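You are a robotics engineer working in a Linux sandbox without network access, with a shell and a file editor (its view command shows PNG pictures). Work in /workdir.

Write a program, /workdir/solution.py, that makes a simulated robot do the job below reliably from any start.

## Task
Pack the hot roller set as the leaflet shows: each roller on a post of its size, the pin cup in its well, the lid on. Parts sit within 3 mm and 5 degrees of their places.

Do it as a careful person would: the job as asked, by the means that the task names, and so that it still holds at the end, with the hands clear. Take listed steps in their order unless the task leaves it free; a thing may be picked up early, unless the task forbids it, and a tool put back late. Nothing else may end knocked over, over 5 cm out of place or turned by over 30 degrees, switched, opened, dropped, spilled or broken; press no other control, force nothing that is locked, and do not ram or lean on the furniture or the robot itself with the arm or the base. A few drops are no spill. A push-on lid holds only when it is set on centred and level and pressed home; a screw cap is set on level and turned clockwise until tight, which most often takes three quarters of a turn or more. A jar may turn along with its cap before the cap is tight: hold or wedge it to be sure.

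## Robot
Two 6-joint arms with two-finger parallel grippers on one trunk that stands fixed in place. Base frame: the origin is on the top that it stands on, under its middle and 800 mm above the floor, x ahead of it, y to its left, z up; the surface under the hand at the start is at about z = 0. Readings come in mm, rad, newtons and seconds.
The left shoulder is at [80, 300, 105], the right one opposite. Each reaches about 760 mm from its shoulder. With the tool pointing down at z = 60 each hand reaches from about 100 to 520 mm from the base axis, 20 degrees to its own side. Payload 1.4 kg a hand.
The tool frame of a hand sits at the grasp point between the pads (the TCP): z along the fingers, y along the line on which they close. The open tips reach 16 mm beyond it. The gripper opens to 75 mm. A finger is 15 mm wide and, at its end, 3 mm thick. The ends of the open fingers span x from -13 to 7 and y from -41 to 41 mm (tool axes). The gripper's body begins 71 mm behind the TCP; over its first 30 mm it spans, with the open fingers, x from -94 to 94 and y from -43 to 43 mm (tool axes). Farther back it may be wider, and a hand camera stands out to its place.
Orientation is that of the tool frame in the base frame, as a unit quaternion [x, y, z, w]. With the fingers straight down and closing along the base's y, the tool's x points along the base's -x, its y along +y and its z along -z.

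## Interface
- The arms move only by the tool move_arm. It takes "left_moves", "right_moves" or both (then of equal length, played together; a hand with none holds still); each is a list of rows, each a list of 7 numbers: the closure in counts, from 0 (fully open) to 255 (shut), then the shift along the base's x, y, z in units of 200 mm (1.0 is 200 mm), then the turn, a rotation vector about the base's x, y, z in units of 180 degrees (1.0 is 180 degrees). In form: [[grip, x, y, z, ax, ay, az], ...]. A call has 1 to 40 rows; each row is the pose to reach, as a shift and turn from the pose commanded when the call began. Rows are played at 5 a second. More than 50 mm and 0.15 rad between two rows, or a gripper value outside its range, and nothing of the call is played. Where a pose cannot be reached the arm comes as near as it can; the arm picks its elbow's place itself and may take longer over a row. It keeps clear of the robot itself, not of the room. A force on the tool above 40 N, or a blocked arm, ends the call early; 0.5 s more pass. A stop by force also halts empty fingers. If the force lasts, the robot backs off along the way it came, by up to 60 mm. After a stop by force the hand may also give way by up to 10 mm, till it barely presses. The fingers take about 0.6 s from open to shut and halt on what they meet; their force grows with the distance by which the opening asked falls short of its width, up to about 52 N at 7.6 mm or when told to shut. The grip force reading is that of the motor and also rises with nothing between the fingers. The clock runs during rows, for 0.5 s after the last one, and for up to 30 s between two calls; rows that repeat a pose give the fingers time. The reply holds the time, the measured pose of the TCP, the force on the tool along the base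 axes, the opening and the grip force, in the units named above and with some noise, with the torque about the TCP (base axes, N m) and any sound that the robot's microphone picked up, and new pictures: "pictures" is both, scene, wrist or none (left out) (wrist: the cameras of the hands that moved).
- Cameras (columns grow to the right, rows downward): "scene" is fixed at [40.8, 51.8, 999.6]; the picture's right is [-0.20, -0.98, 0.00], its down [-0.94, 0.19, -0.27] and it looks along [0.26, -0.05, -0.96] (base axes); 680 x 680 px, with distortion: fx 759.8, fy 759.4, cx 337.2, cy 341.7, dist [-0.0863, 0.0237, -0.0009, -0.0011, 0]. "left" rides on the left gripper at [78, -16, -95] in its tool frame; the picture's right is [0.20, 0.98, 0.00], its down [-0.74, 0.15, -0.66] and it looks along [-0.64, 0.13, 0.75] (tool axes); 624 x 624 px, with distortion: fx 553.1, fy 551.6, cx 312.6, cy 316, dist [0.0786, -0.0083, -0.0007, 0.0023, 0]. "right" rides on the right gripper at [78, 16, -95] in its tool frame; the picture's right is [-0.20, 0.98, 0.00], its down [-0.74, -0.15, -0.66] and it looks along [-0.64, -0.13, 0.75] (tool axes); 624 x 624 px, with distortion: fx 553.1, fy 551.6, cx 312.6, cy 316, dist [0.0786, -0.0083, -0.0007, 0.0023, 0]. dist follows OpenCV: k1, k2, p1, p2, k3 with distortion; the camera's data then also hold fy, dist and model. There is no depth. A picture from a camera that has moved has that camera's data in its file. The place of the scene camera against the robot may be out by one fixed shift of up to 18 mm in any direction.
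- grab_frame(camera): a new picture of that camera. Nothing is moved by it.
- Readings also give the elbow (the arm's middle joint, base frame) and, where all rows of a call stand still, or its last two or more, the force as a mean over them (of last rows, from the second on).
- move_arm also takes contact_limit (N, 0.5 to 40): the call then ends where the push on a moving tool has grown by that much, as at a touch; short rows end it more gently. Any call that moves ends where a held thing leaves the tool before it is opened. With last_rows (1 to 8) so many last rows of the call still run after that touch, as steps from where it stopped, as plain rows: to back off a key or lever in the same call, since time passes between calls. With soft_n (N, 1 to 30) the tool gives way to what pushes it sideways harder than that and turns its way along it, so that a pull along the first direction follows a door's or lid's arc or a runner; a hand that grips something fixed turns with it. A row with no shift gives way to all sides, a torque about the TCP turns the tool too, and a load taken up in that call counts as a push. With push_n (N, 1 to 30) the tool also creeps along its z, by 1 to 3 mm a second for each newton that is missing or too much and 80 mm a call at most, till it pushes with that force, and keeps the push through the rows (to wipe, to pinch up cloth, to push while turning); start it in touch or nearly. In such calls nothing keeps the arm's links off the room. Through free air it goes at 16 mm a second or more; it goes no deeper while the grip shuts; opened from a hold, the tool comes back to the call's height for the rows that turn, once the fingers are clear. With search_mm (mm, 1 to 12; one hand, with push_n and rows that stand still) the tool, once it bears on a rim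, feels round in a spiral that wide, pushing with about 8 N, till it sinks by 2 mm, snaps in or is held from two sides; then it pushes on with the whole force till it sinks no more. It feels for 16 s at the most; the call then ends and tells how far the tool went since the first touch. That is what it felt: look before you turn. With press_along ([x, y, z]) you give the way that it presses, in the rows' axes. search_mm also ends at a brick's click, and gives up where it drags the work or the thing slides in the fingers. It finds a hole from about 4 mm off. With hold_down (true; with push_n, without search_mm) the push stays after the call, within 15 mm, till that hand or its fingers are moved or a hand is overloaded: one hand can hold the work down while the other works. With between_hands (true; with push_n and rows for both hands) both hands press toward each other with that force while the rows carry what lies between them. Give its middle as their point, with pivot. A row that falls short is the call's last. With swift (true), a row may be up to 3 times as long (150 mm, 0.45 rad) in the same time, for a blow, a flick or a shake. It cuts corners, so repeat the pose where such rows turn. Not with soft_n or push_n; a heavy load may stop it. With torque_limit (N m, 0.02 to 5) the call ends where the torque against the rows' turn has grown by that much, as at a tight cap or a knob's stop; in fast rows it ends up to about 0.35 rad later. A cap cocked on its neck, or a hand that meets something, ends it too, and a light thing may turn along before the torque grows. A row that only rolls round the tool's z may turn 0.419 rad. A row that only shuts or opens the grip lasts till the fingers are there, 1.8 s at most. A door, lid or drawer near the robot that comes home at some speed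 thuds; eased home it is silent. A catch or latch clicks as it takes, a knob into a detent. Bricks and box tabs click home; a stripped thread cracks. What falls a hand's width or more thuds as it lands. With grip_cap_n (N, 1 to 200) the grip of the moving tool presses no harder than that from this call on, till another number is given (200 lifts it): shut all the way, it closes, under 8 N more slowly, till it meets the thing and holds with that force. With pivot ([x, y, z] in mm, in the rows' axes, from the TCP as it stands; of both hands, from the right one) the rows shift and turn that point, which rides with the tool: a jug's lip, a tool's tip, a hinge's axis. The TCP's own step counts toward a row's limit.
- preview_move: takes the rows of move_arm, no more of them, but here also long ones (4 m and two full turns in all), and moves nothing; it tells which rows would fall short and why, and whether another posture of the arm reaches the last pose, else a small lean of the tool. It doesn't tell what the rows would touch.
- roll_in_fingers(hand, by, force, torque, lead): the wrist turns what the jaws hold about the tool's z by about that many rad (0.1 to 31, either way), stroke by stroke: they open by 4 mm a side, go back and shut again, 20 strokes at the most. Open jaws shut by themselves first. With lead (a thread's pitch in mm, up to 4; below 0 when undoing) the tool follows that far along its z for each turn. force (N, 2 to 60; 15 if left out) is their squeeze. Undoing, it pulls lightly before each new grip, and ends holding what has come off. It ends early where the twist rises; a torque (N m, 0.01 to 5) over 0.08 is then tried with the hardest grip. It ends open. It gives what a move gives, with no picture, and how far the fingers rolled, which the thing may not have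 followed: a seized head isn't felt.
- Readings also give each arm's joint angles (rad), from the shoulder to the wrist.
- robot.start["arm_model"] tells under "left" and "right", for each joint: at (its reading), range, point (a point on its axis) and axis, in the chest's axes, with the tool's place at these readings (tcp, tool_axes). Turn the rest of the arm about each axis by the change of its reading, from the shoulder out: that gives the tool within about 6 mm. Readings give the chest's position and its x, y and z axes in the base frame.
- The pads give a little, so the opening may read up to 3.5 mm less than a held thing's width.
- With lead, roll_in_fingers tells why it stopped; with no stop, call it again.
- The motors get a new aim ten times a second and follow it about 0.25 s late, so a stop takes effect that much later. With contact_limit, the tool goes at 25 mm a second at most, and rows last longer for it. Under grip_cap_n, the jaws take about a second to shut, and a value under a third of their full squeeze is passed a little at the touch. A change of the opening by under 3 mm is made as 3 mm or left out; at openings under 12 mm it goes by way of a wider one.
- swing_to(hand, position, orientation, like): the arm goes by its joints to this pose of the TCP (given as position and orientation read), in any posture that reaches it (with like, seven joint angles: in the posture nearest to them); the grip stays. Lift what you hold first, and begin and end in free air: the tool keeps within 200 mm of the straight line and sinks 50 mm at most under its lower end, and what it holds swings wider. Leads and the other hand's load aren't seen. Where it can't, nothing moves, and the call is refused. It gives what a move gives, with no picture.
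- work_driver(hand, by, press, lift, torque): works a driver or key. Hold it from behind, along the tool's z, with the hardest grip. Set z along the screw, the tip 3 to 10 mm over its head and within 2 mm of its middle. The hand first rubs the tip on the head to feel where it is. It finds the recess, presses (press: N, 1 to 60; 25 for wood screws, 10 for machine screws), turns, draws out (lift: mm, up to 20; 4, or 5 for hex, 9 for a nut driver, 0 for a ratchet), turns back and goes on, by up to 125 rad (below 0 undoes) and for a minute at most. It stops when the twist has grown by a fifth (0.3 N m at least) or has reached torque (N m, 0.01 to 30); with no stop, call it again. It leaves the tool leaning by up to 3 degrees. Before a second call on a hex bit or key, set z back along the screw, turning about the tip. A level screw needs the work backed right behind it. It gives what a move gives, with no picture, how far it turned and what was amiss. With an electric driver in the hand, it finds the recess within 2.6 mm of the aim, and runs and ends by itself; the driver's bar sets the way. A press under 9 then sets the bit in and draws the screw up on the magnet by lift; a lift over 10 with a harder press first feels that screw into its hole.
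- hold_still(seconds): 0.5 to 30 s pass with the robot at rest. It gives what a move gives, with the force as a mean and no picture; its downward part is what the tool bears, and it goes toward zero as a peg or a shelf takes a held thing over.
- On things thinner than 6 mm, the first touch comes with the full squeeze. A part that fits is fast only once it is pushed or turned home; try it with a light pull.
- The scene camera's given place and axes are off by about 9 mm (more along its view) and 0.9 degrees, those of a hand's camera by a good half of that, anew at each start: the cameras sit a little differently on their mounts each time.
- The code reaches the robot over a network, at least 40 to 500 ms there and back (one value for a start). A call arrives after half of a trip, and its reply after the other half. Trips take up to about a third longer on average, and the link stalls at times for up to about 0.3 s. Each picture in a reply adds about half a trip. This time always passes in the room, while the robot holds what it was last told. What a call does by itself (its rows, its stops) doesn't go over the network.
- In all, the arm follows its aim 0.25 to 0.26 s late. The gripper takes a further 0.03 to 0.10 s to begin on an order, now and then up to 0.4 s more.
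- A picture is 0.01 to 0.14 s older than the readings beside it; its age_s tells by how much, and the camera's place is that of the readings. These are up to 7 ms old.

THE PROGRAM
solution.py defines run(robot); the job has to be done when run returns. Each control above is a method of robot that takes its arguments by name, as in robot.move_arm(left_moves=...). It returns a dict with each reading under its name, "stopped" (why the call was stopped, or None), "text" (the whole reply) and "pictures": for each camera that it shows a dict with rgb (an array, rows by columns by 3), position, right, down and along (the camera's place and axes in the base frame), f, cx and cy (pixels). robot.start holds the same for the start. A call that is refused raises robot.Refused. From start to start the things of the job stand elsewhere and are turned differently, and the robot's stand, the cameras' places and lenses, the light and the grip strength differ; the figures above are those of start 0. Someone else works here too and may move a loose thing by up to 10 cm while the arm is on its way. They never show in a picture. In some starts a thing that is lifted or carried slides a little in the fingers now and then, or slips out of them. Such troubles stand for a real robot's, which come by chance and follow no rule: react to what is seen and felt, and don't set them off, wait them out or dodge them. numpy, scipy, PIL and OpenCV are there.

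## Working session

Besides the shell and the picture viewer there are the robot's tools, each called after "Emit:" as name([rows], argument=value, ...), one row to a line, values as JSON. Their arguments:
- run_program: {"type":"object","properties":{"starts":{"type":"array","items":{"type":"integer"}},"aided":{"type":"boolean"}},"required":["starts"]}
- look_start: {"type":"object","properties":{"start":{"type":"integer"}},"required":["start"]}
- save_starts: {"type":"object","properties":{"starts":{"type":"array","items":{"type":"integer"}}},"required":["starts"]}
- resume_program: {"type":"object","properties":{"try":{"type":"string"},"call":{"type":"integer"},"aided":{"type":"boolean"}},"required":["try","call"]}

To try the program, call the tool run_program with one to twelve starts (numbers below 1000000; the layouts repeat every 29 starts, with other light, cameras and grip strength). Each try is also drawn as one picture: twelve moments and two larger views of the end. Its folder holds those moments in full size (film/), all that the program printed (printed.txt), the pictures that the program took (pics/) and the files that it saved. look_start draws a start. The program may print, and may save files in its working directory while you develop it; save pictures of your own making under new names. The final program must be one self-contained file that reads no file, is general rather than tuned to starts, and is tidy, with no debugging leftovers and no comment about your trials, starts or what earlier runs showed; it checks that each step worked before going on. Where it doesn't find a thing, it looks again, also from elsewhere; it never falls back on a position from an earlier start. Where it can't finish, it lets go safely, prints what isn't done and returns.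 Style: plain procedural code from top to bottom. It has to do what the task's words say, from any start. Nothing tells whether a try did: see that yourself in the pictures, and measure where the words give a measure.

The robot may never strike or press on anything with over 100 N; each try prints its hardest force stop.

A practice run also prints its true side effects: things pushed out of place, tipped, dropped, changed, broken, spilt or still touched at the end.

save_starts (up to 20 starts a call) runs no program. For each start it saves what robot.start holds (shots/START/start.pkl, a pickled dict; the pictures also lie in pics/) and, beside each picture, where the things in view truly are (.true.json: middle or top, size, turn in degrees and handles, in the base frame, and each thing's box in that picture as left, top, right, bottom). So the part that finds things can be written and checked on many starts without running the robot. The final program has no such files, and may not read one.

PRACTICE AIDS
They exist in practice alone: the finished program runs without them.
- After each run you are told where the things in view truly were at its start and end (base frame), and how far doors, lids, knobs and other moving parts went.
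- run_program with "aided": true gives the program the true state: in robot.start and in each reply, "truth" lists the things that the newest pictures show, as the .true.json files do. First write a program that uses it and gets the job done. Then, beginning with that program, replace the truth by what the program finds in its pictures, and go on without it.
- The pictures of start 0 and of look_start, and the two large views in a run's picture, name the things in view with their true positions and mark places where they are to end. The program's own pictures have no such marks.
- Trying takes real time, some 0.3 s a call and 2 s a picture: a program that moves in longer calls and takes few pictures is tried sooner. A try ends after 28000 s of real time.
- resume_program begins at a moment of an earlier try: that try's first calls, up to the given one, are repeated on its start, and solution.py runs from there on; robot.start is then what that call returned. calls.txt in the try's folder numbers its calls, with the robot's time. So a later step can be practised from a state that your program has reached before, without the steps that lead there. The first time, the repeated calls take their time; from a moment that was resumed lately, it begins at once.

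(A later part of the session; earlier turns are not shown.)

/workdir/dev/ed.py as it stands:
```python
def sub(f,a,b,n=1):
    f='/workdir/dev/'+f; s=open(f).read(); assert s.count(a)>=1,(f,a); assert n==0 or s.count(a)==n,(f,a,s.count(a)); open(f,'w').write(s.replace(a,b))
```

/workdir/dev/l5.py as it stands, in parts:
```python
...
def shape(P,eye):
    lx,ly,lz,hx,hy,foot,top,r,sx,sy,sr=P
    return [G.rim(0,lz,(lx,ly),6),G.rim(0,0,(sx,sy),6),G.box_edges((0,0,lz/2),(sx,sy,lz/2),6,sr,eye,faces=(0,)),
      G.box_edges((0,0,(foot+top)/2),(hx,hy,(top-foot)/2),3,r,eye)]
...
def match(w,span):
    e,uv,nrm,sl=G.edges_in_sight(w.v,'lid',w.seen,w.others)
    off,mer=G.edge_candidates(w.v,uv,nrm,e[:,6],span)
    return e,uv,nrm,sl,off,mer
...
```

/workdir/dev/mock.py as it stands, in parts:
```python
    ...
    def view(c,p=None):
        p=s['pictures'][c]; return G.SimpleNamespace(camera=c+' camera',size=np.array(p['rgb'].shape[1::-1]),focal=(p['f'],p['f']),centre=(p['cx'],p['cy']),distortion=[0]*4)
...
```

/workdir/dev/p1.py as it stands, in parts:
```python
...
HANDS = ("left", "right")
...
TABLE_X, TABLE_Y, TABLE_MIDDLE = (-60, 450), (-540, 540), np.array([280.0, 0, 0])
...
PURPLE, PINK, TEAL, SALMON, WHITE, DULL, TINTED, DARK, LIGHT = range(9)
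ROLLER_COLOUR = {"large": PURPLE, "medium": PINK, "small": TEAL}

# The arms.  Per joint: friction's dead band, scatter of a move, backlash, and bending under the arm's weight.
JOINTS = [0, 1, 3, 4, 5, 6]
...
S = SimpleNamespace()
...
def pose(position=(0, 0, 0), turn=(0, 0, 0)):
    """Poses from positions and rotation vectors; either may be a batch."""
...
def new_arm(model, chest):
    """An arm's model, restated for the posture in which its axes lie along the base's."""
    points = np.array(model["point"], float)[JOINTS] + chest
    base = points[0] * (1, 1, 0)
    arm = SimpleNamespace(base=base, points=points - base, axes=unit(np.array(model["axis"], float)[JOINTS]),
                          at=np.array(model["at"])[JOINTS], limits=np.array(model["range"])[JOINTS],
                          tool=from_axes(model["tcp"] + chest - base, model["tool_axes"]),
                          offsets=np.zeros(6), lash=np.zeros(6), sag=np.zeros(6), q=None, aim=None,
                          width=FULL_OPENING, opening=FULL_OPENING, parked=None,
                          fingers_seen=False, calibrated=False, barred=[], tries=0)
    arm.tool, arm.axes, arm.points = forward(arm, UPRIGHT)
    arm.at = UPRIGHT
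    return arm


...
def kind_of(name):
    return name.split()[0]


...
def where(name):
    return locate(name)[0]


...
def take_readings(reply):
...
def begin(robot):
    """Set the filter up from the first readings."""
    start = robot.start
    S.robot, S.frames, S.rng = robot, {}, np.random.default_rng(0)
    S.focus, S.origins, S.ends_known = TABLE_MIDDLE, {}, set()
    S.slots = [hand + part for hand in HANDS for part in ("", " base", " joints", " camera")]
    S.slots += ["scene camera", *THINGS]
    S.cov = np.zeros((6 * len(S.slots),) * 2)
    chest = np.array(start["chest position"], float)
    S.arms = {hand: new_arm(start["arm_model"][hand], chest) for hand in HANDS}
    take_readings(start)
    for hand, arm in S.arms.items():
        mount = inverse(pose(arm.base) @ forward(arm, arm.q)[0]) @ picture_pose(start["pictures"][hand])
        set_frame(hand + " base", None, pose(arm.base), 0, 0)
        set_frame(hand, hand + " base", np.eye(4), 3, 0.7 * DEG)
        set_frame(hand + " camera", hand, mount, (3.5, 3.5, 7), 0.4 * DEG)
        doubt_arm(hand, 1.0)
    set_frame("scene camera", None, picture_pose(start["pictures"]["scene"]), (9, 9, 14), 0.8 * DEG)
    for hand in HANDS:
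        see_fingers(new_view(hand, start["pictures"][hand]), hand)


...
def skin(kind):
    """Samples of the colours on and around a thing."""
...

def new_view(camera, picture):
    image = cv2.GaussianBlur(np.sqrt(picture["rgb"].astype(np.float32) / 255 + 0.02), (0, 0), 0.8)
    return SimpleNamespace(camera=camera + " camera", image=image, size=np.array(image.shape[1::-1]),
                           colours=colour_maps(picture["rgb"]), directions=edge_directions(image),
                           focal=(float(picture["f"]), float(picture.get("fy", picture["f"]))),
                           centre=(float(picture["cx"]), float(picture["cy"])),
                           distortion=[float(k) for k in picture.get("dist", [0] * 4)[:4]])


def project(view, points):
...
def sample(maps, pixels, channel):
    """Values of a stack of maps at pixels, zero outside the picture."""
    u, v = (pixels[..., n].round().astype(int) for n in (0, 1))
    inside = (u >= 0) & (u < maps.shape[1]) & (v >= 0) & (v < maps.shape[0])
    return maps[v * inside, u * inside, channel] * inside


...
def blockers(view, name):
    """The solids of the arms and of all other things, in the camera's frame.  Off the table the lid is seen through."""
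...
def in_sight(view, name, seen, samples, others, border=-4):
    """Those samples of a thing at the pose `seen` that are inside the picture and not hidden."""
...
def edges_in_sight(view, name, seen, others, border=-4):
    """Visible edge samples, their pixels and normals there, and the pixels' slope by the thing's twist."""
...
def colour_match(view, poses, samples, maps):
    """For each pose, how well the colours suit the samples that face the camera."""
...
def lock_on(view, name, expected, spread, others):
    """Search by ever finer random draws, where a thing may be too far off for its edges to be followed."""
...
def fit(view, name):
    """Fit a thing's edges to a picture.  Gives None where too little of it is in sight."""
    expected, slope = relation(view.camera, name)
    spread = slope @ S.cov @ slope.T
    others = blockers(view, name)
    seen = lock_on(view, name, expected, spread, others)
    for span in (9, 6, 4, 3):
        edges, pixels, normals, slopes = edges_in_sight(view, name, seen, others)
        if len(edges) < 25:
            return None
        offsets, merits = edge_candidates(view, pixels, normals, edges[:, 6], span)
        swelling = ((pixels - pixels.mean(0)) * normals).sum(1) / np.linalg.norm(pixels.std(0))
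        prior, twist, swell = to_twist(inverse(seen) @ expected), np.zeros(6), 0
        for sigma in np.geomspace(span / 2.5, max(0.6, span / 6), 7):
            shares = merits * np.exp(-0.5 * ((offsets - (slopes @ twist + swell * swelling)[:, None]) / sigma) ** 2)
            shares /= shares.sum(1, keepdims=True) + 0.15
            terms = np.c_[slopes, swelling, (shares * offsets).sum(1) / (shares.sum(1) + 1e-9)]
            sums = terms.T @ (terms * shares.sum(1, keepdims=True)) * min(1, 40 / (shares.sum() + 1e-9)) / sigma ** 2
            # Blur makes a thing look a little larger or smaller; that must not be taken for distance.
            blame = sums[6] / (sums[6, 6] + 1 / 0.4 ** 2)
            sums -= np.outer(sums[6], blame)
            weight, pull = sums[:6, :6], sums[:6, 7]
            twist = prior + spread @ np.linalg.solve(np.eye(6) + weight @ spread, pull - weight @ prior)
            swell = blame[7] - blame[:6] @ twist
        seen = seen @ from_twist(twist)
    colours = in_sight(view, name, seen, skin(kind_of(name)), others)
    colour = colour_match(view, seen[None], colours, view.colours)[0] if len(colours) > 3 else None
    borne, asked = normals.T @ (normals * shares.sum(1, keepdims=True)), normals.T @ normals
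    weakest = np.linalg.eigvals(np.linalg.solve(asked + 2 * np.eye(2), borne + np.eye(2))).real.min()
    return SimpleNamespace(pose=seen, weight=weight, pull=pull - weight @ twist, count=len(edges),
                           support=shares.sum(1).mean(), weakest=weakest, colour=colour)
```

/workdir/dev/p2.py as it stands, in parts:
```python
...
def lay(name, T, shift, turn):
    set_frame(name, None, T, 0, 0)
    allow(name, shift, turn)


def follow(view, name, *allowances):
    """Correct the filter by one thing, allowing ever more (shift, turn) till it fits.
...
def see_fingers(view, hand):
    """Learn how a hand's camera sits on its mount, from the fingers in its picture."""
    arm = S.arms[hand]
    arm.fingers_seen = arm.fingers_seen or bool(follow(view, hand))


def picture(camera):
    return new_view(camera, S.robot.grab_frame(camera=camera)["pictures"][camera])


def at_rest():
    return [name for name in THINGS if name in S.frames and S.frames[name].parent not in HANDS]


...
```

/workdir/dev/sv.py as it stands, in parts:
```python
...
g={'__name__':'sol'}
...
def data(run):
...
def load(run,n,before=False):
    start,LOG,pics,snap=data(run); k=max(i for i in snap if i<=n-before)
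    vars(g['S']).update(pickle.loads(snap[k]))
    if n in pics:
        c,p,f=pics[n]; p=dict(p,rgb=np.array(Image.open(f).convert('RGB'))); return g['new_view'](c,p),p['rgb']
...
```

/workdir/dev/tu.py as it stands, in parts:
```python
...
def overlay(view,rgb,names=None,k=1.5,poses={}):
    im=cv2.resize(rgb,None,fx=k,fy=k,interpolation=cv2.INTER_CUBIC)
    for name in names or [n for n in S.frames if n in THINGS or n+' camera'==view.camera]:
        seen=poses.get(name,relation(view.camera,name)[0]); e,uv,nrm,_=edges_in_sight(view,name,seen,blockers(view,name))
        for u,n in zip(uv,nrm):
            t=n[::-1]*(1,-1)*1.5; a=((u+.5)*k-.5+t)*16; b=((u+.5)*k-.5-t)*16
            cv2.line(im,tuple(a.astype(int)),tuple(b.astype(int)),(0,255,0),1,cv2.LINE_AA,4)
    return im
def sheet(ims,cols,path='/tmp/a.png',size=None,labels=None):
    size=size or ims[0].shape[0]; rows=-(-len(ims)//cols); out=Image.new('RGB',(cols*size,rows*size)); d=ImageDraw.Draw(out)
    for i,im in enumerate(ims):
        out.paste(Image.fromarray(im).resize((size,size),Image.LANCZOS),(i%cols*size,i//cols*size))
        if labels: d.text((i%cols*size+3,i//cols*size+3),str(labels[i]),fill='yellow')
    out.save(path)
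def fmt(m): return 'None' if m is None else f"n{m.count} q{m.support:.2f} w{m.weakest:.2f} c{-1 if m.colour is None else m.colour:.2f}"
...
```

View /tmp/a.png

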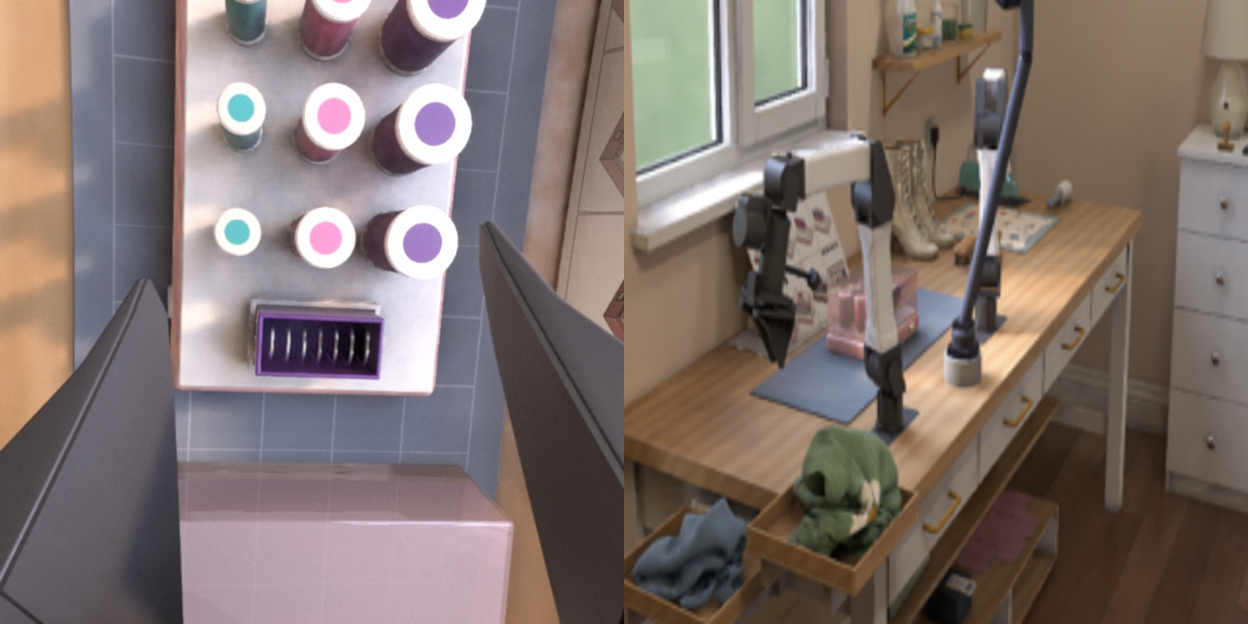

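```bash
cd /workdir/dev && grep -il "left the\|lost\|slip" ../runs/*/calls.txt ../runs/*/printed.txt ../runs/*/trace.txt 2>/dev/null | sort -u; python3 - <<'E'
import glob,re,numpy as np
# slides: jumps of the in-hand pose between looks, and at the first look
for f in sorted(glob.glob('/workdir/runs/0[1-3]*/trace.txt')):
    run=f.split('/')[3]
    if int(run[:3])<14 or run[:3] in('021','022'): continue
    last={}; prev=''
    out=[]
    for l in open(f):
        m=re.match(r'\[(\d+)\] follow (.+?) True \S+ (left|right) \[(.*)\]',l)
        if m:
            v=np.array(m[4].split(),float); n=m[2]
            if n in last:
                d=v-last[n][1]
                if np.linalg.norm(d[:3])>3.0 or abs(d[3])>3: out.append(f'{n}@{last[n][0]}-{m[1]} d{d[:4].round(0).astype(int).tolist()}')
            last[n]=(m[1],v)
        if '== take' in l: last={}
    if out: print(run,'; '.join(out))
E
```

```text
../runs/019_start67/printed.txt
../runs/019_start67/trace.txt
../runs/022_start76/printed.txt
../runs/022_start76/trace.txt
../runs/022_start77/printed.txt
../runs/022_start77/trace.txt
../runs/022_start79/printed.txt
../runs/022_start79/trace.txt
017_start42 cup@13-23 d[2, 0, -1, -4]
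019_start67 lid@303-314 d[4, 0, -2, -3]; lid@314-325 d[3, 0, -1, -2]
020_start69 lid@212-214 d[3, 1, 5, 0]
023_start90 cup@277-281 d[4, -1, -1, -8]; cup@285-289 d[2, 0, -1, -4]; cup@297-301 d[1, 0, -1, -3]; cup@305-309 d[1, 0, -1, -3]; cup@309-313 d[2, 0, -2, -4]; cup@338-343 d[2, 0, -1, -4]; lid@359-361 d[2, 0, 4, 0]; lid@361-363 d[4, -1, -2, -2]; lid@363-374 d[9, -2, -6, -6]; lid@374-385 d[8, -2, -7, -6]; lid@385-396 d[7, -3, -8, -7]; lid@396-407 d[4, -11, -8, -5]; lid@407-418 d[5, -10, -11, -4]
035_start102 lid@261-266 d[3, 1, 6, 0]
```

```bash
cd /workdir/dev && python3 - <<'E'
import glob,re,numpy as np
for f in sorted(glob.glob('/workdir/runs/0[1-3]*/trace.txt')):
    run=f.split('/')[3]
    if int(run[:3])<19 or run[:3] in('021','022','024','025','026','027','028'): continue
    first=None; out=[]
    for l in open(f):
        if '== take' in l and 'None, None' not in l: first=True
        m=re.match(r'\[(\d+)\] follow (.+?) (True|False) \S+ (left|right) \[(.*)\]',l)
        if m and first:
            v=np.array(m[5].split(),float); n=m[2]; first=False
            h={'c':33,'l':100.5}.get(n[0] if n in('cup','lid') else 'r',50)
            a=np.radians(v[3]); z=np.array([np.sin(a),0,-np.cos(a)]); x=np.array([np.cos(a),0,np.sin(a)])
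            up=-v[:3]@z-h; side=v[:3]@x
            if abs(up)>3 or (abs(side)>3.5 and n!='cup') or m[3]=='False': out.append(f'{n}@{m[1]} up {up:.1f} side {side:.1f} pitch {v[3]:.0f} {m[3]}')
    if out: print(run,'; '.join(out))
E
grep -n -i "thud\|sound" ../runs/*/trace.txt | cut -c1-200 | grep -v "022_" | head -20
```

```text
019_start63 large roller 1@84 up 6.1 side 0.2 pitch -20 True
019_start64 medium roller 1@235 up -2.6 side 3.8 pitch -17 True; lid@253 up 5.7 side 0.9 pitch -24 True
019_start65 medium roller 2@142 up 12.3 side 1.1 pitch -9 True; small roller 3@157 up -3.6 side 0.2 pitch -19 True; small roller 1@173 up -3.1 side 0.1 pitch -14 True
020_start69 medium roller 1@126 up 4.9 side 1.1 pitch -10 True; small roller 3@144 up -3.5 side 0.2 pitch -19 True
020_start70 small roller 1@152 up -4.4 side 0.9 pitch -15 True; small roller 2@168 up -3.8 side -0.7 pitch -14 True
020_start72 small roller 3@232 up -5.6 side 0.8 pitch -19 True; small roller 2@262 up -4.8 side 1.2 pitch -15 True
020_start73 large roller 2@65 up -3.9 side 1.8 pitch -24 True; small roller 2@150 up -4.4 side 1.5 pitch -19 True
020_start74 large roller 1@83 up -4.2 side 0.2 pitch -14 True
020_start75 small roller 1@171 up -3.7 side 0.6 pitch -14 True; small roller 2@186 up -6.2 side -0.8 pitch -14 True
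023_start80 small roller 3@184 up -3.8 side 1.8 pitch -19 True
023_start83 lid@217 up 4.4 side 1.4 pitch -20 True
023_start85 small roller 3@169 up -8.1 side -0.6 pitch -19 True; small roller 1@185 up -3.6 side 1.2 pitch -15 True; small roller 2@204 up -3.0 side -0.4 pitch -14 True
023_start86 medium roller 1@124 up 3.3 side 1.2 pitch -16 True
023_start87 large roller 2@36 up 3.5 side 0.9 pitch -20 True; large roller 3@58 up 4.0 side 1.2 pitch -25 True; medium roller 2@129 up -3.1 side 0.1 pitch -14 True
023_start88 large roller 2@77 up -3.8 side 0.1 pitch -25 True; small roller 3@163 up -4.6 side 0.3 pitch -19 True; small roller 1@178 up -3.1 side 0.9 pitch -14 True; small roller 2@194 up -3.1 side -0.1 pitch -14 True
023_start89 medium roller 2@115 up -4.4 side 0.2 pitch -9 True; small roller 3@150 up -4.4 side 0.6 pitch -20 True; small roller 2@184 up -4.3 side 0.4 pitch -15 True; cup@200 up 4.6 side 1.5 pitch -2 True; lid@219 up 3.4 side 0.6 pitch -20 True
023_start90 medium roller 1@100 up -23.3 side -6.2 pitch -95 True; medium roller 1@113 up -7.0 side -5.6 pitch -64 True; medium roller 2@150 up -4.1 side -0.2 pitch -10 True; small roller 3@168 up -7.7 side -0.2 pitch -19 True; lid@359 up 6.6 side 1.0 pitch -20 True
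023_start91 large roller 2@78 up -3.6 side 0.7 pitch -25 True; small roller 3@162 up -1.2 side 3.6 pitch -20 True
029_start115 cup@213 up 3.7 side 1.1 pitch -30 True
029_start119 large roller 2@75 up -3.5 side 0.2 pitch -25 True; medium roller 2@124 up -24.3 side 4.9 pitch 100 True; medium roller 2@139 up -7.9 side -5.3 pitch -66 True
029_start94 small roller 3@149 up -5.8 side 0.7 pitch -20 True; small roller 2@180 up -3.4 side 0.2 pitch -14 True
029_start95 small roller 2@175 up -3.9 side -0.2 pitch -20 True
029_start97 cup@202 up 3.2 side 1.0 pitch -6 True
029_start98 small roller 3@157 up 2.2 side 3.8 pitch -20 True
029_start99 small roller 3@148 up -4.7 side -0.1 pitch -19 True
035_start101 large roller 2@61 up -6.4 side 1.1 pitch -24 True; small roller 3@146 up 3.5 side 2.6 pitch -20 True
035_start102 small roller 1@218 up -3.7 side 0.5 pitch -15 True
035_start103 cup@222 up 3.9 side -0.6 pitch -15 True
035_start104 small roller 2@202 up -3.2 side -0.1 pitch -14 True; lid@246 up 7.1 side 0.9 pitch -20 True
035_start105 large roller 2@71 up -3.3 side 1.9 pitch -25 True; medium roller 1@141 up 3.7 side 1.8 pitch -14 True; lid@226 up 4.0 side 1.2 pitch -20 True
035_start107 large roller 2@62 up -4.2 side -0.1 pitch -24 True; small roller 3@150 up -4.4 side 0.3 pitch -19 True
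035_start108 small roller 3@160 up -4.4 side -0.1 pitch -19 True; small roller 2@195 up -4.8 side 0.9 pitch -15 True; lid@232 up 3.4 side 1.2 pitch -20 True
036_start114 small roller 3@156 up -3.1 side -0.5 pitch -19 True; small roller 1@171 up -3.7 side -0.8 pitch -15 True; small roller 2@189 up -5.4 side 1.5 pitch -14 True
036_start117 small roller 3@159 up -5.0 side 1.7 pitch -19 True; small roller 1@175 up -5.2 side 0.8 pitch -14 True
036_start118 small roller 2@201 up -4.4 side 0.0 pitch -14 True
036_start122 cup@215 up -4.0 side 0.5 pitch -7 True
036_start123 small roller 3@158 up -4.8 side 1.5 pitch -19 True; small roller 1@174 up -5.6 side 0.0 pitch -14 True; small roller 2@191 up 1.3 side 3.8 pitch -15 True
036_start124 small roller 1@189 up -3.9 side -0.2 pitch -15 True
036_start125 large roller 1@83 up -3.8 side -0.1 pitch -15 True; medium roller 1@136 up -4.9 side 0.9 pitch -19 True
036_start126 cup@213 up 6.0 side 1.9 pitch -4 True
```

```bash
cd /workdir/dev && sed -n 350,392p p1.py; cat tu.py | head -40; sed -n 1,60p res.py
```

```text
        half = (HANDLE_TOP - HANDLE_FOOT) / 2
        edges += box_edges((0, 0, HANDLE_FOOT + half), (*HANDLE_HALF, half), 3, 2.4, eye)
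    else:
        edges, w = [], S.arms[name].width / 2
        for s in (1, -1):
            edges += [line((7.7, s * (w + 2.2), 12.1), (7.7, s * (w + 6.7), -13.6), 16),
                      line((7.7, s * (w + 6.7), -13.6), (8.2, s * (w + 23.9), -55.3), 16),
                      line((7.7, s * (w + 0.3), 13.1), (7.7, s * (w + 1.9), 13.1), 5),
                      line((6.7, s * (w - 0.7), 13.1), (-5.0, s * (w - 0.7), 13.1), 8),
                      line((-5.0, s * (w - 0.7), 13.1), (-42.6, s * (w + 1.0), -30.0), 24)]
    return np.vstack(edges)


def patch(points, normal, colour):
    """Surface samples: point, outward normal and colour."""
    points = np.vstack(points)[:, :3]
    return np.c_[points, np.broadcast_to(normal, points.shape), np.full(len(points), colour)]


def walls(half, heights, spacing, colour):
    return [patch([rim(0, z, half, spacing)[n] for z in heights], normal, colour)
            for n, normal in enumerate(((1, 0, 0), (-1, 0, 0), (0, 1, 0), (0, -1, 0)))]


def skin(kind):
    """Samples of the colours on and around a thing."""
    up = (0, 0, 1)
    if kind in SIZES:
        colour, flange, disc = ROLLER_COLOUR[kind], FLANGE_RADIUS[kind], DISC_RADIUS[kind]
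        around = ring(0, 0, 0, 1, 10)[:, :3]
        parts = [patch([ring(0, 0, 62, disc / 2, 6)], up, colour),
                 patch([ring(0, 0, 62, (disc + flange) / 2, 8)], up, WHITE),
                 patch([ring(0, 0, 0, (disc + flange) / 2, 8)], (0, 0, -1), WHITE)]
        parts += [patch([around * BODY_RADIUS[kind] + (0, 0, z)], around, colour) for z in (11, 24, 38, 51)]
        parts += [patch([around * flange + (0, 0, z)], around, WHITE) for z in (2, 60)]
    elif kind == "case":
        parts = [patch(rim(0, PLATE_TOP, (68, 108), 28), up, WHITE), patch(rim(0, 0, (112, 140), 50), up, DULL),
                 *walls((85, 125), [20], 28, SALMON)]
    elif kind == "cup":
        parts = [patch(rim(0, CUP_HEIGHT, (30, 13.5), 9), up, PURPLE), *walls(CUP_HALF, [10, 30], 14, PURPLE)]
    elif kind == "lid":
        parts = [patch(rim(0, HANDLE_TOP, (31, 4), 6), up, SALMON), *walls(HANDLE_HALF, [99], 14, SALMON),
                 patch(rim(0, LID_HEIGHT, (112, 72), 14) + rim(0, LID_HEIGHT, (75, 40), 14), up, TINTED)]
from PIL import Image, ImageDraw
import pickle, time, json, glob
np.set_printoptions(precision=2,suppress=True,linewidth=190)
def truth_poses(truth):
    out={}; n={k:0 for k in SIZES}
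    for t in truth:
        if 'size' not in t: continue
        p=np.array(t['centre'],float); nm=t['name']; yaw=np.radians(t['yaw'])
        if nm=='roller case': out['case']=pose((p[0],p[1],5),(0,0,yaw+np.pi/2))
        if 'mat' in nm: out['mat']=pose((p[0],p[1],5),(0,0,yaw+np.pi/2))
        if 'hair roller' in nm:
            k=kind_of(nm); n[k]+=1
            if t['tilt']<3: out[f'{k} roller {n[k]}']=pose((p[0],p[1],t['foot_top_z'][0]))
        if nm=='pin cup': out['cup']=pose((p[0],p[1],p[2]-20),(0,0,yaw+np.pi/2))
        if 'lid' in nm: out['lid']=pose((p[0],p[1],p[2]-53),(0,0,yaw))
    return out
def overlay(view,rgb,names=None,k=1.5,poses={}):
    im=cv2.resize(rgb,None,fx=k,fy=k,interpolation=cv2.INTER_CUBIC)
    for name in names or [n for n in S.frames if n in THINGS or n+' camera'==view.camera]:
        seen=poses.get(name,relation(view.camera,name)[0]); e,uv,nrm,_=edges_in_sight(view,name,seen,blockers(view,name))
        for u,n in zip(uv,nrm):
            t=n[::-1]*(1,-1)*1.5; a=((u+.5)*k-.5+t)*16; b=((u+.5)*k-.5-t)*16
            cv2.line(im,tuple(a.astype(int)),tuple(b.astype(int)),(0,255,0),1,cv2.LINE_AA,4)
    return im
def sheet(ims,cols,path='/tmp/a.png',size=None,labels=None):
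    size=size or ims[0].shape[0]; rows=-(-len(ims)//cols); out=Image.new('RGB',(cols*size,rows*size)); d=ImageDraw.Draw(out)
    for i,im in enumerate(ims):
        out.paste(Image.fromarray(im).resize((size,size),Image.LANCZOS),(i%cols*size,i//cols*size))
        if labels: d.text((i%cols*size+3,i//cols*size+3),str(labels[i]),fill='yellow')
    out.save(path)
def fmt(m): return 'None' if m is None else f"n{m.count} q{m.support:.2f} w{m.weakest:.2f} c{-1 if m.colour is None else m.colour:.2f}"
def tw(T): v=to_twist(T); return np.r_[v[:3],np.degrees(v[3:])]
"""res.py run key [extra.py]: build a solution that resumes from a snapshot"""
import sys,pickle,gzip,base64,zlib
run,key=sys.argv[1],int(sys.argv[2]); snap=pickle.loads(gzip.open(f'/workdir/runs/{run}/snap.pkl').read())
assert key in snap,[k for k in snap if abs(k-key)<8]
src=''.join(open(f'/workdir/dev/p{k}.py').read() for k in (1,2,3))
src+=f'''
def begin(robot):
    import pickle,base64,zlib
    vars(S).update(pickle.loads(zlib.decompress(base64.b64decode({base64.b64encode(zlib.compress(snap[key]))!r}))))
    S.robot=robot
'''+open('/workdir/dev/hook.py').read()+''.join(open(f).read() for f in sys.argv[3:])
open('/workdir/solution.py','w').write(src)
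```

```bash
cd /workdir/dev && python3 - <<'E'
from ed import sub
sub('p1.py','''def new_view(camera, picture):
    image = cv2.GaussianBlur(np.sqrt(picture["rgb"].astype(np.float32) / 255 + 0.02), (0, 0), 0.8)
    return SimpleNamespace(camera=camera + " camera", image=image, size=np.array(image.shape[1::-1]),
''','''def new_view(camera, picture):
    """A picture made ready for fitting.  A camera is dazzled where most of its picture is plain white."""
    image = cv2.GaussianBlur(np.sqrt(picture["rgb"].astype(np.float32) / 255 + 0.02), (0, 0), 0.8)
    glare = cv2.erode((picture["rgb"].min(2) > 240).astype(np.uint8), np.ones((7, 7), np.uint8))[..., None]
    if camera in HANDS and glare.mean() > 0.4:
        S.arms[camera].dazzled = True
    return SimpleNamespace(camera=camera + " camera", image=image, size=np.array(image.shape[1::-1]),
                           glare=glare if camera in HANDS and S.arms[camera].dazzled else None,
''')
sub('p1.py','fingers_seen=False, calibrated=False,','fingers_seen=False, calibrated=False, dazzled=False,')
sub('p1.py','''        edges, pixels, normals, slopes = edges_in_sight(view, name, seen, others)
        if len(edges) < 25:
''','''        edges, pixels, normals, slopes = edges_in_sight(view, name, seen, others)
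        if view.glare is not None:
            keep = (sample(view.glare, pixels, 0) == 0) & (name not in ("case", "mat", "lid"))
            edges, pixels, normals, slopes = edges[keep], pixels[keep], normals[keep], slopes[keep]
        if len(edges) < 25:
''')
E
cat > t_daz.py <<'E'
from sv import *
import json
G=g['SimpleNamespace'](**g); S=G.S
run='029_start27'
start,LOG,pics,snap=data(run)
load(run,14)
for a in S.arms.values(): a.dazzled=False
off=G.where('case')[:3,3]-(303,-150,5); print(off)
truth={'large roller 1':(223,40,5),'large roller 2':(303,180,5),'large roller 3':(383,110,5),'medium roller 2':(108,-87,0),'medium roller 3':(383,180,5),'small roller 2':(223,180,5),'small roller 3':(303,110,5)}
for n,p in truth.items(): G.lay(n,G.pose(np.add(p,off*(1,1,0))),1.5,0.01)
print({n:G.where(n)[:3,3].round() for n in S.frames if n in G.THINGS})
ims=[];lab=[]
for n in (15,17,19,25,27,31):
    c,p,f=pics[n]; rgb=np.array(Image.open(f).convert('RGB')); G.take_readings(LOG[n-1][2])
    v=G.new_view(c,dict(p,rgb=rgb))
    m=G.fit(v,'right'); print(n,'fingers',G.fmt(m)); G.see_fingers(v,'right')
    for name in G.at_rest():
        m=G.fit(v,name)
        if m: print('   ',name,G.fmt(m),G.follow(v,name))
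    ims.append(G.overlay(v,rgb)); lab.append(n)
G.sheet(ims,3,size=520,labels=lab)
E
python3 t_daz.py
```

```text
[ 0.73  2.41 -0.02]
{'case': array([ 304., -148.,    5.]), 'mat': array([ 304., -147.,    5.]), 'medium roller 1': array([305.,  43.,   5.]), 'small roller 1': array([384.,  43.,   5.]), 'large roller 1': array([224.,  42.,   5.]), 'large roller 2': array([304., 182.,   5.]), 'large roller 3': array([384., 112.,   5.]), 'medium roller 2': array([109., -85.,   0.]), 'medium roller 3': array([384., 182.,   5.]), 'small roller 2': array([224., 182.,   5.]), 'small roller 3': array([304., 112.,   5.])}Traceback (most recent call last):
  File "/workdir/dev/t_daz.py", line 14, in <module>
    c,p,f=pics[n]; rgb=np.array(Image.open(f).convert('RGB')); G.take_readings(LOG[n-1][2])
                                                               ~~~~~~~~~~~~~~~^^^^^^^^^^^^^
  File "<string>", line 232, in take_readings
KeyError: 'left_joint angles'
```

View /tmp/a.png

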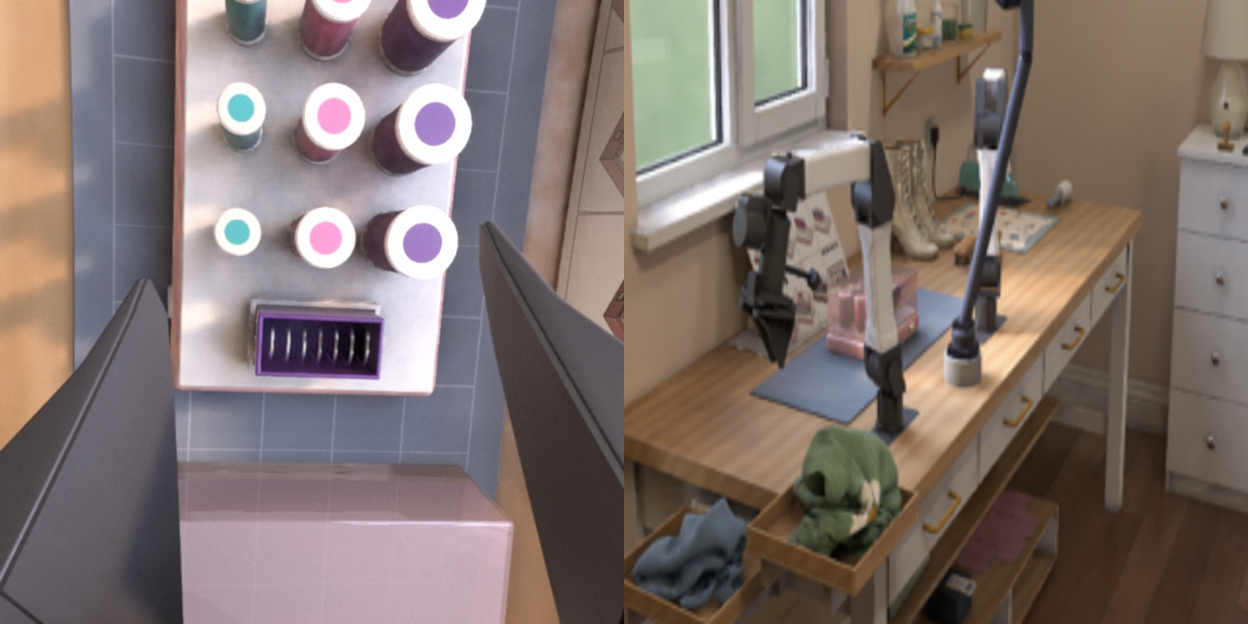

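```bash
cd /workdir/dev && sed -i 's/LOG\[n-1\]\[2\]/LOG[n-2][2]/' t_daz.py && python3 t_daz.py | tail -n +3
```

```text
15 fingers n94 q0.79 w0.76 c0.50
    small roller 1 n26 q0.57 w0.47 c1.00 True
17 fingers n99 q0.79 w0.75 c0.50
    small roller 1 n59 q0.51 w0.44 c0.68 True
19 fingers n97 q0.82 w0.80 c0.50
    large roller 1 n54 q0.51 w0.36 c0.72 None
    large roller 2 n27 q0.52 w0.43 c0.39 None
    large roller 3 n106 q0.54 w0.50 c0.83 False
    medium roller 1 n62 q0.55 w0.45 c0.72 None
    medium roller 3 n48 q0.44 w0.43 c0.66 None
    small roller 1 n115 q0.56 w0.54 c0.90 True
    small roller 3 n57 q0.49 w0.44 c0.74 None
25 fingers n92 q0.75 w0.71 c0.50
    medium roller 1 n67 q0.34 w0.27 c0.69 None
    small roller 1 n91 q0.47 w0.42 c0.80 None
27 fingers n91 q0.79 w0.77 c0.50
    large roller 3 n76 q0.56 w0.50 c0.80 True
    small roller 1 n63 q0.46 w0.44 c0.75 None
31 fingers n122 q0.73 w0.69 c0.50
```

View /tmp/a.png

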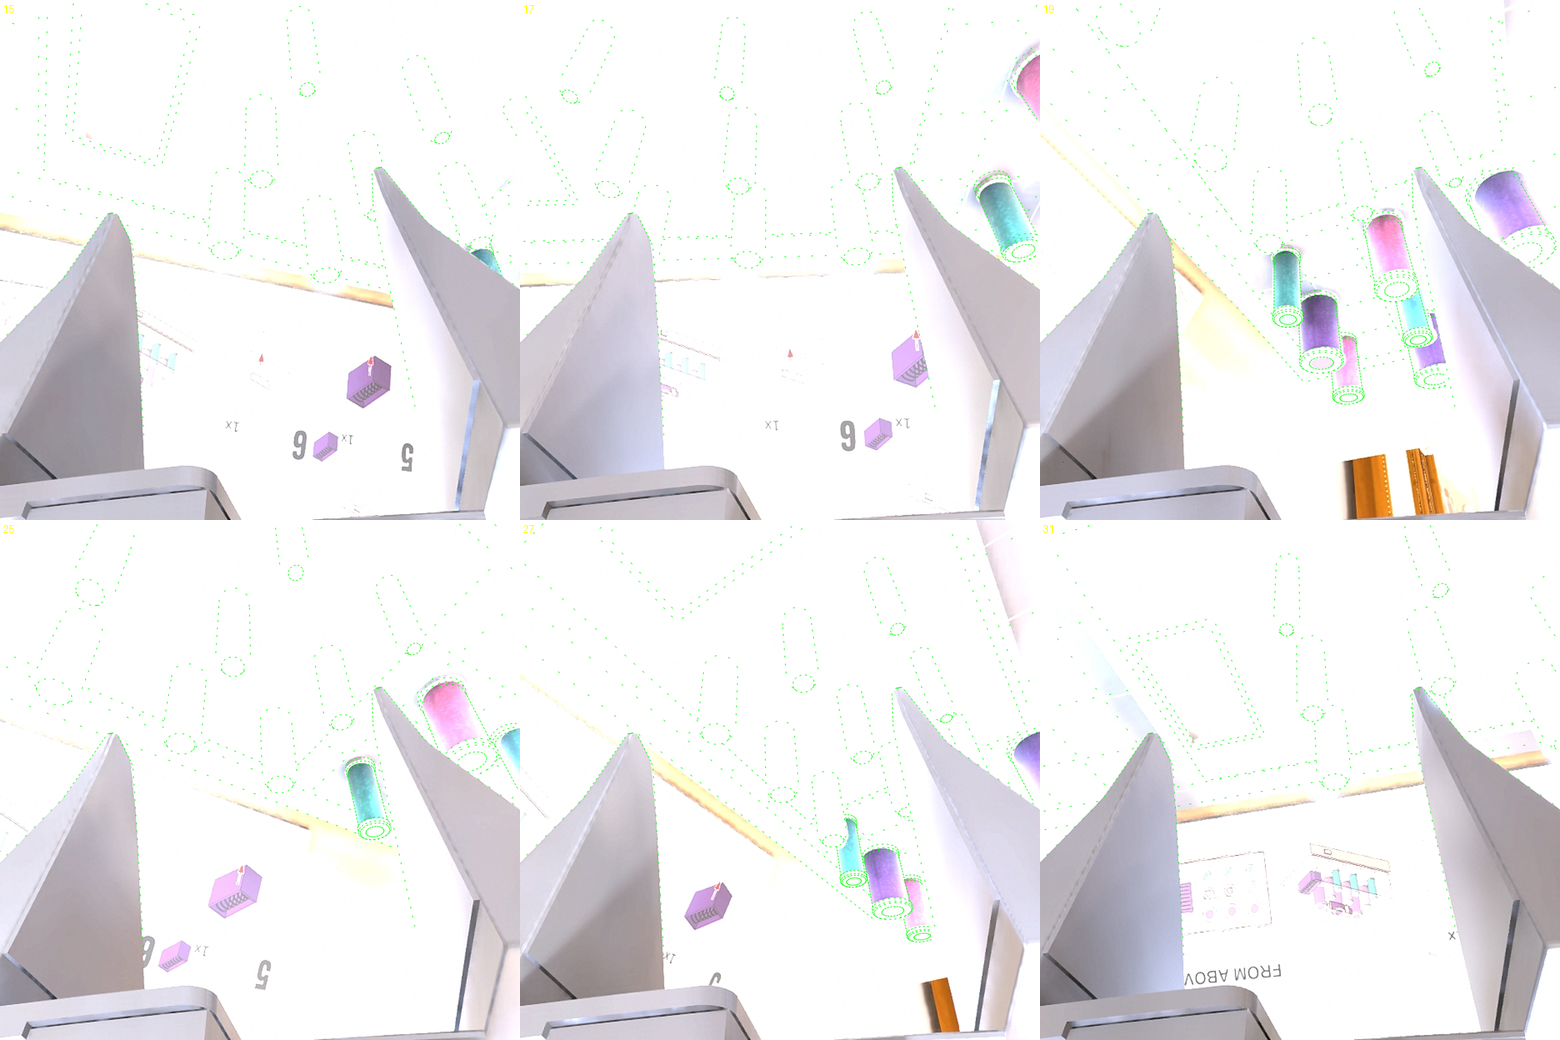

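```bash
cd /workdir/dev && cp old/p1_c8.py p1.py && python3 - <<'E'
from ed import sub
sub('p1.py','''    image = cv2.GaussianBlur(np.sqrt(picture["rgb"].astype(np.float32) / 255 + 0.02), (0, 0), 0.8)
    return SimpleNamespace(camera=camera + " camera", image=image, size=np.array(image.shape[1::-1]),
''','''    image = cv2.GaussianBlur(np.sqrt(picture["rgb"].astype(np.float32) / 255 + 0.02), (0, 0), 0.8)
    return SimpleNamespace(camera=camera + " camera", image=image, size=np.array(image.shape[1::-1]),
                           dazzled=camera in S.dazzled, glare=glare(picture) * (camera in S.dazzled),
''')
sub('p1.py','''def new_view(camera, picture):
''','''def glare(picture):
    """Where a picture is burnt out to plain white."""
    return cv2.erode((picture["rgb"].min(2) > 240).astype(np.uint8), np.ones((3, 3), np.uint8))[..., None]


def new_view(camera, picture):
''')
sub('p1.py','''    S.focus, S.origins, S.ends_known = TABLE_MIDDLE, {}, set()
''','''    S.focus, S.origins, S.ends_known = TABLE_MIDDLE, {}, set()
    S.dazzled = [hand for hand in HANDS if glare(start["pictures"][hand]).mean() > 0.4]
''')
sub('p1.py','''    """Fit a thing's edges to a picture.  Gives None where too little of it is in sight."""
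''','''    """Fit a thing's edges to a picture.  Gives None where too little of it is in sight."""
    if view.dazzled and name in PALE:
        return None
''')
sub('p1.py','''    colours = in_sight(view, name, seen, skin(kind_of(name)), others)
    colour = colour_match(view, seen[None], colours, view.colours)[0] if len(colours) > 3 else None
    borne, asked = normals.T @ (normals * shares.sum(1, keepdims=True)), normals.T @ normals
    weakest = np.linalg.eigvals(np.linalg.solve(asked + 2 * np.eye(2), borne + np.eye(2))).real.min()
    return SimpleNamespace(pose=seen, weight=weight, pull=pull - weight @ twist, count=len(edges),
                           support=shares.sum(1).mean(), weakest=weakest, colour=colour)''','''    shown = sample(view.glare, pixels, 0) == 0
    if shown.sum() < 25:
        return None
    normals, shares = normals[shown], shares[shown].sum(1, keepdims=True)
    borne, asked = normals.T @ (normals * shares), normals.T @ normals
    weakest = np.linalg.eigvals(np.linalg.solve(asked + 2 * np.eye(2), borne + np.eye(2))).real.min()
    colours = in_sight(view, name, seen, skin(kind_of(name)), others)
    colour = colour_match(view, seen[None], colours, view.colours)[0] if len(colours) > 3 else None
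    return SimpleNamespace(pose=seen, weight=weight, pull=pull - weight @ twist, count=len(shares),
                           support=shares.mean(), weakest=weakest, colour=colour)''')
sub('p1.py','''ROLLER_COLOUR = {"large": PURPLE, "medium": PINK, "small": TEAL}
''','''ROLLER_COLOUR = {"large": PURPLE, "medium": PINK, "small": TEAL}
PALE = ("case", "mat", "lid")
''')
E
sed -i 's/^for a in S.arms.values(): a.dazzled=False/S.dazzled=["right"]/' t_daz.py; python3 t_daz.py | tail -n +3
```

```text
15 fingers n89 q0.83 w0.81 c0.50
17 fingers n92 q0.82 w0.81 c0.50
    medium roller 1 n34 q0.52 w0.36 c0.39 None
    small roller 1 n49 q0.63 w0.45 c0.67 True
19 fingers n96 q0.83 w0.81 c0.50
    large roller 1 n51 q0.61 w0.50 c0.69 True
    large roller 2 n45 q0.33 w0.32 c0.27 None
    large roller 3 n105 q0.50 w0.42 c0.57 False
    medium roller 1 n54 q0.64 w0.60 c0.69 True
    medium roller 3 n69 q0.42 w0.35 c0.64 None
    small roller 1 n99 q0.43 w0.42 c0.62 False
    small roller 3 n82 q0.38 w0.32 c0.58 None
25 fingers n80 q0.82 w0.79 c0.50
    medium roller 1 n51 q0.55 w0.49 c0.69 None
    small roller 1 n87 q0.58 w0.57 c0.67 True
27 fingers n87 q0.81 w0.79 c0.50
    large roller 3 n64 q0.66 w0.56 c0.75 True
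    medium roller 3 n30 q0.66 w0.59 c0.71 True
    small roller 1 n54 q0.52 w0.51 c0.68 None
31 fingers n109 q0.78 w0.73 c0.50
```

```bash
cd /workdir/dev && python3 - <<'E'
from ed import sub
sub('p1.py','''    others = blockers(view, name)
    seen = lock_on(view, name, expected, spread, others)
''','''    others = blockers(view, name)
    seen = lock_on(view, name, expected, spread, others)
    worth, blur = (6, 1.5) if view.dazzled else (40, 0.4)
''')
sub('p1.py','min(1, 40 / (shares.sum() + 1e-9)) / sigma ** 2','min(1, worth / (shares.sum() + 1e-9)) / sigma ** 2')
sub('p1.py','blame = sums[6] / (sums[6, 6] + 1 / 0.4 ** 2)','blame = sums[6] / (sums[6, 6] + 1 / blur ** 2)')
sub('p1.py','support=shares.mean(), weakest','support=shares.mean() + 0.1 * view.dazzled, weakest')
E
python3 t_daz.py | tail -n +3
```

```text
15 fingers n88 q0.90 w0.79 c0.50
17 fingers n93 q0.91 w0.78 c0.50
    medium roller 1 n49 q0.62 w0.49 c0.22 True
19 fingers n95 q0.92 w0.80 c0.50
    large roller 1 n34 q0.63 w0.42 c0.39 True
    large roller 3 n40 q0.31 w0.22 c0.39 None
    medium roller 1 n80 q0.56 w0.41 c0.30 True
    small roller 1 n57 q0.32 w0.21 c0.30 None
    small roller 2 n50 q0.58 w0.40 c0.43 True
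    small roller 3 n90 q0.51 w0.34 c0.33 None
25 fingers n80 q0.92 w0.78 c0.50
    large roller 1 n43 q0.45 w0.28 c0.42 None
    medium roller 1 n50 q0.63 w0.42 c0.39 True
27 fingers n88 q0.91 w0.79 c0.50
    large roller 2 n44 q0.60 w0.44 c0.51 True
    medium roller 1 n34 q0.53 w0.36 c0.34 None
    small roller 3 n46 q0.58 w0.46 c0.33 True
31 fingers n110 q0.87 w0.73 c0.50
```

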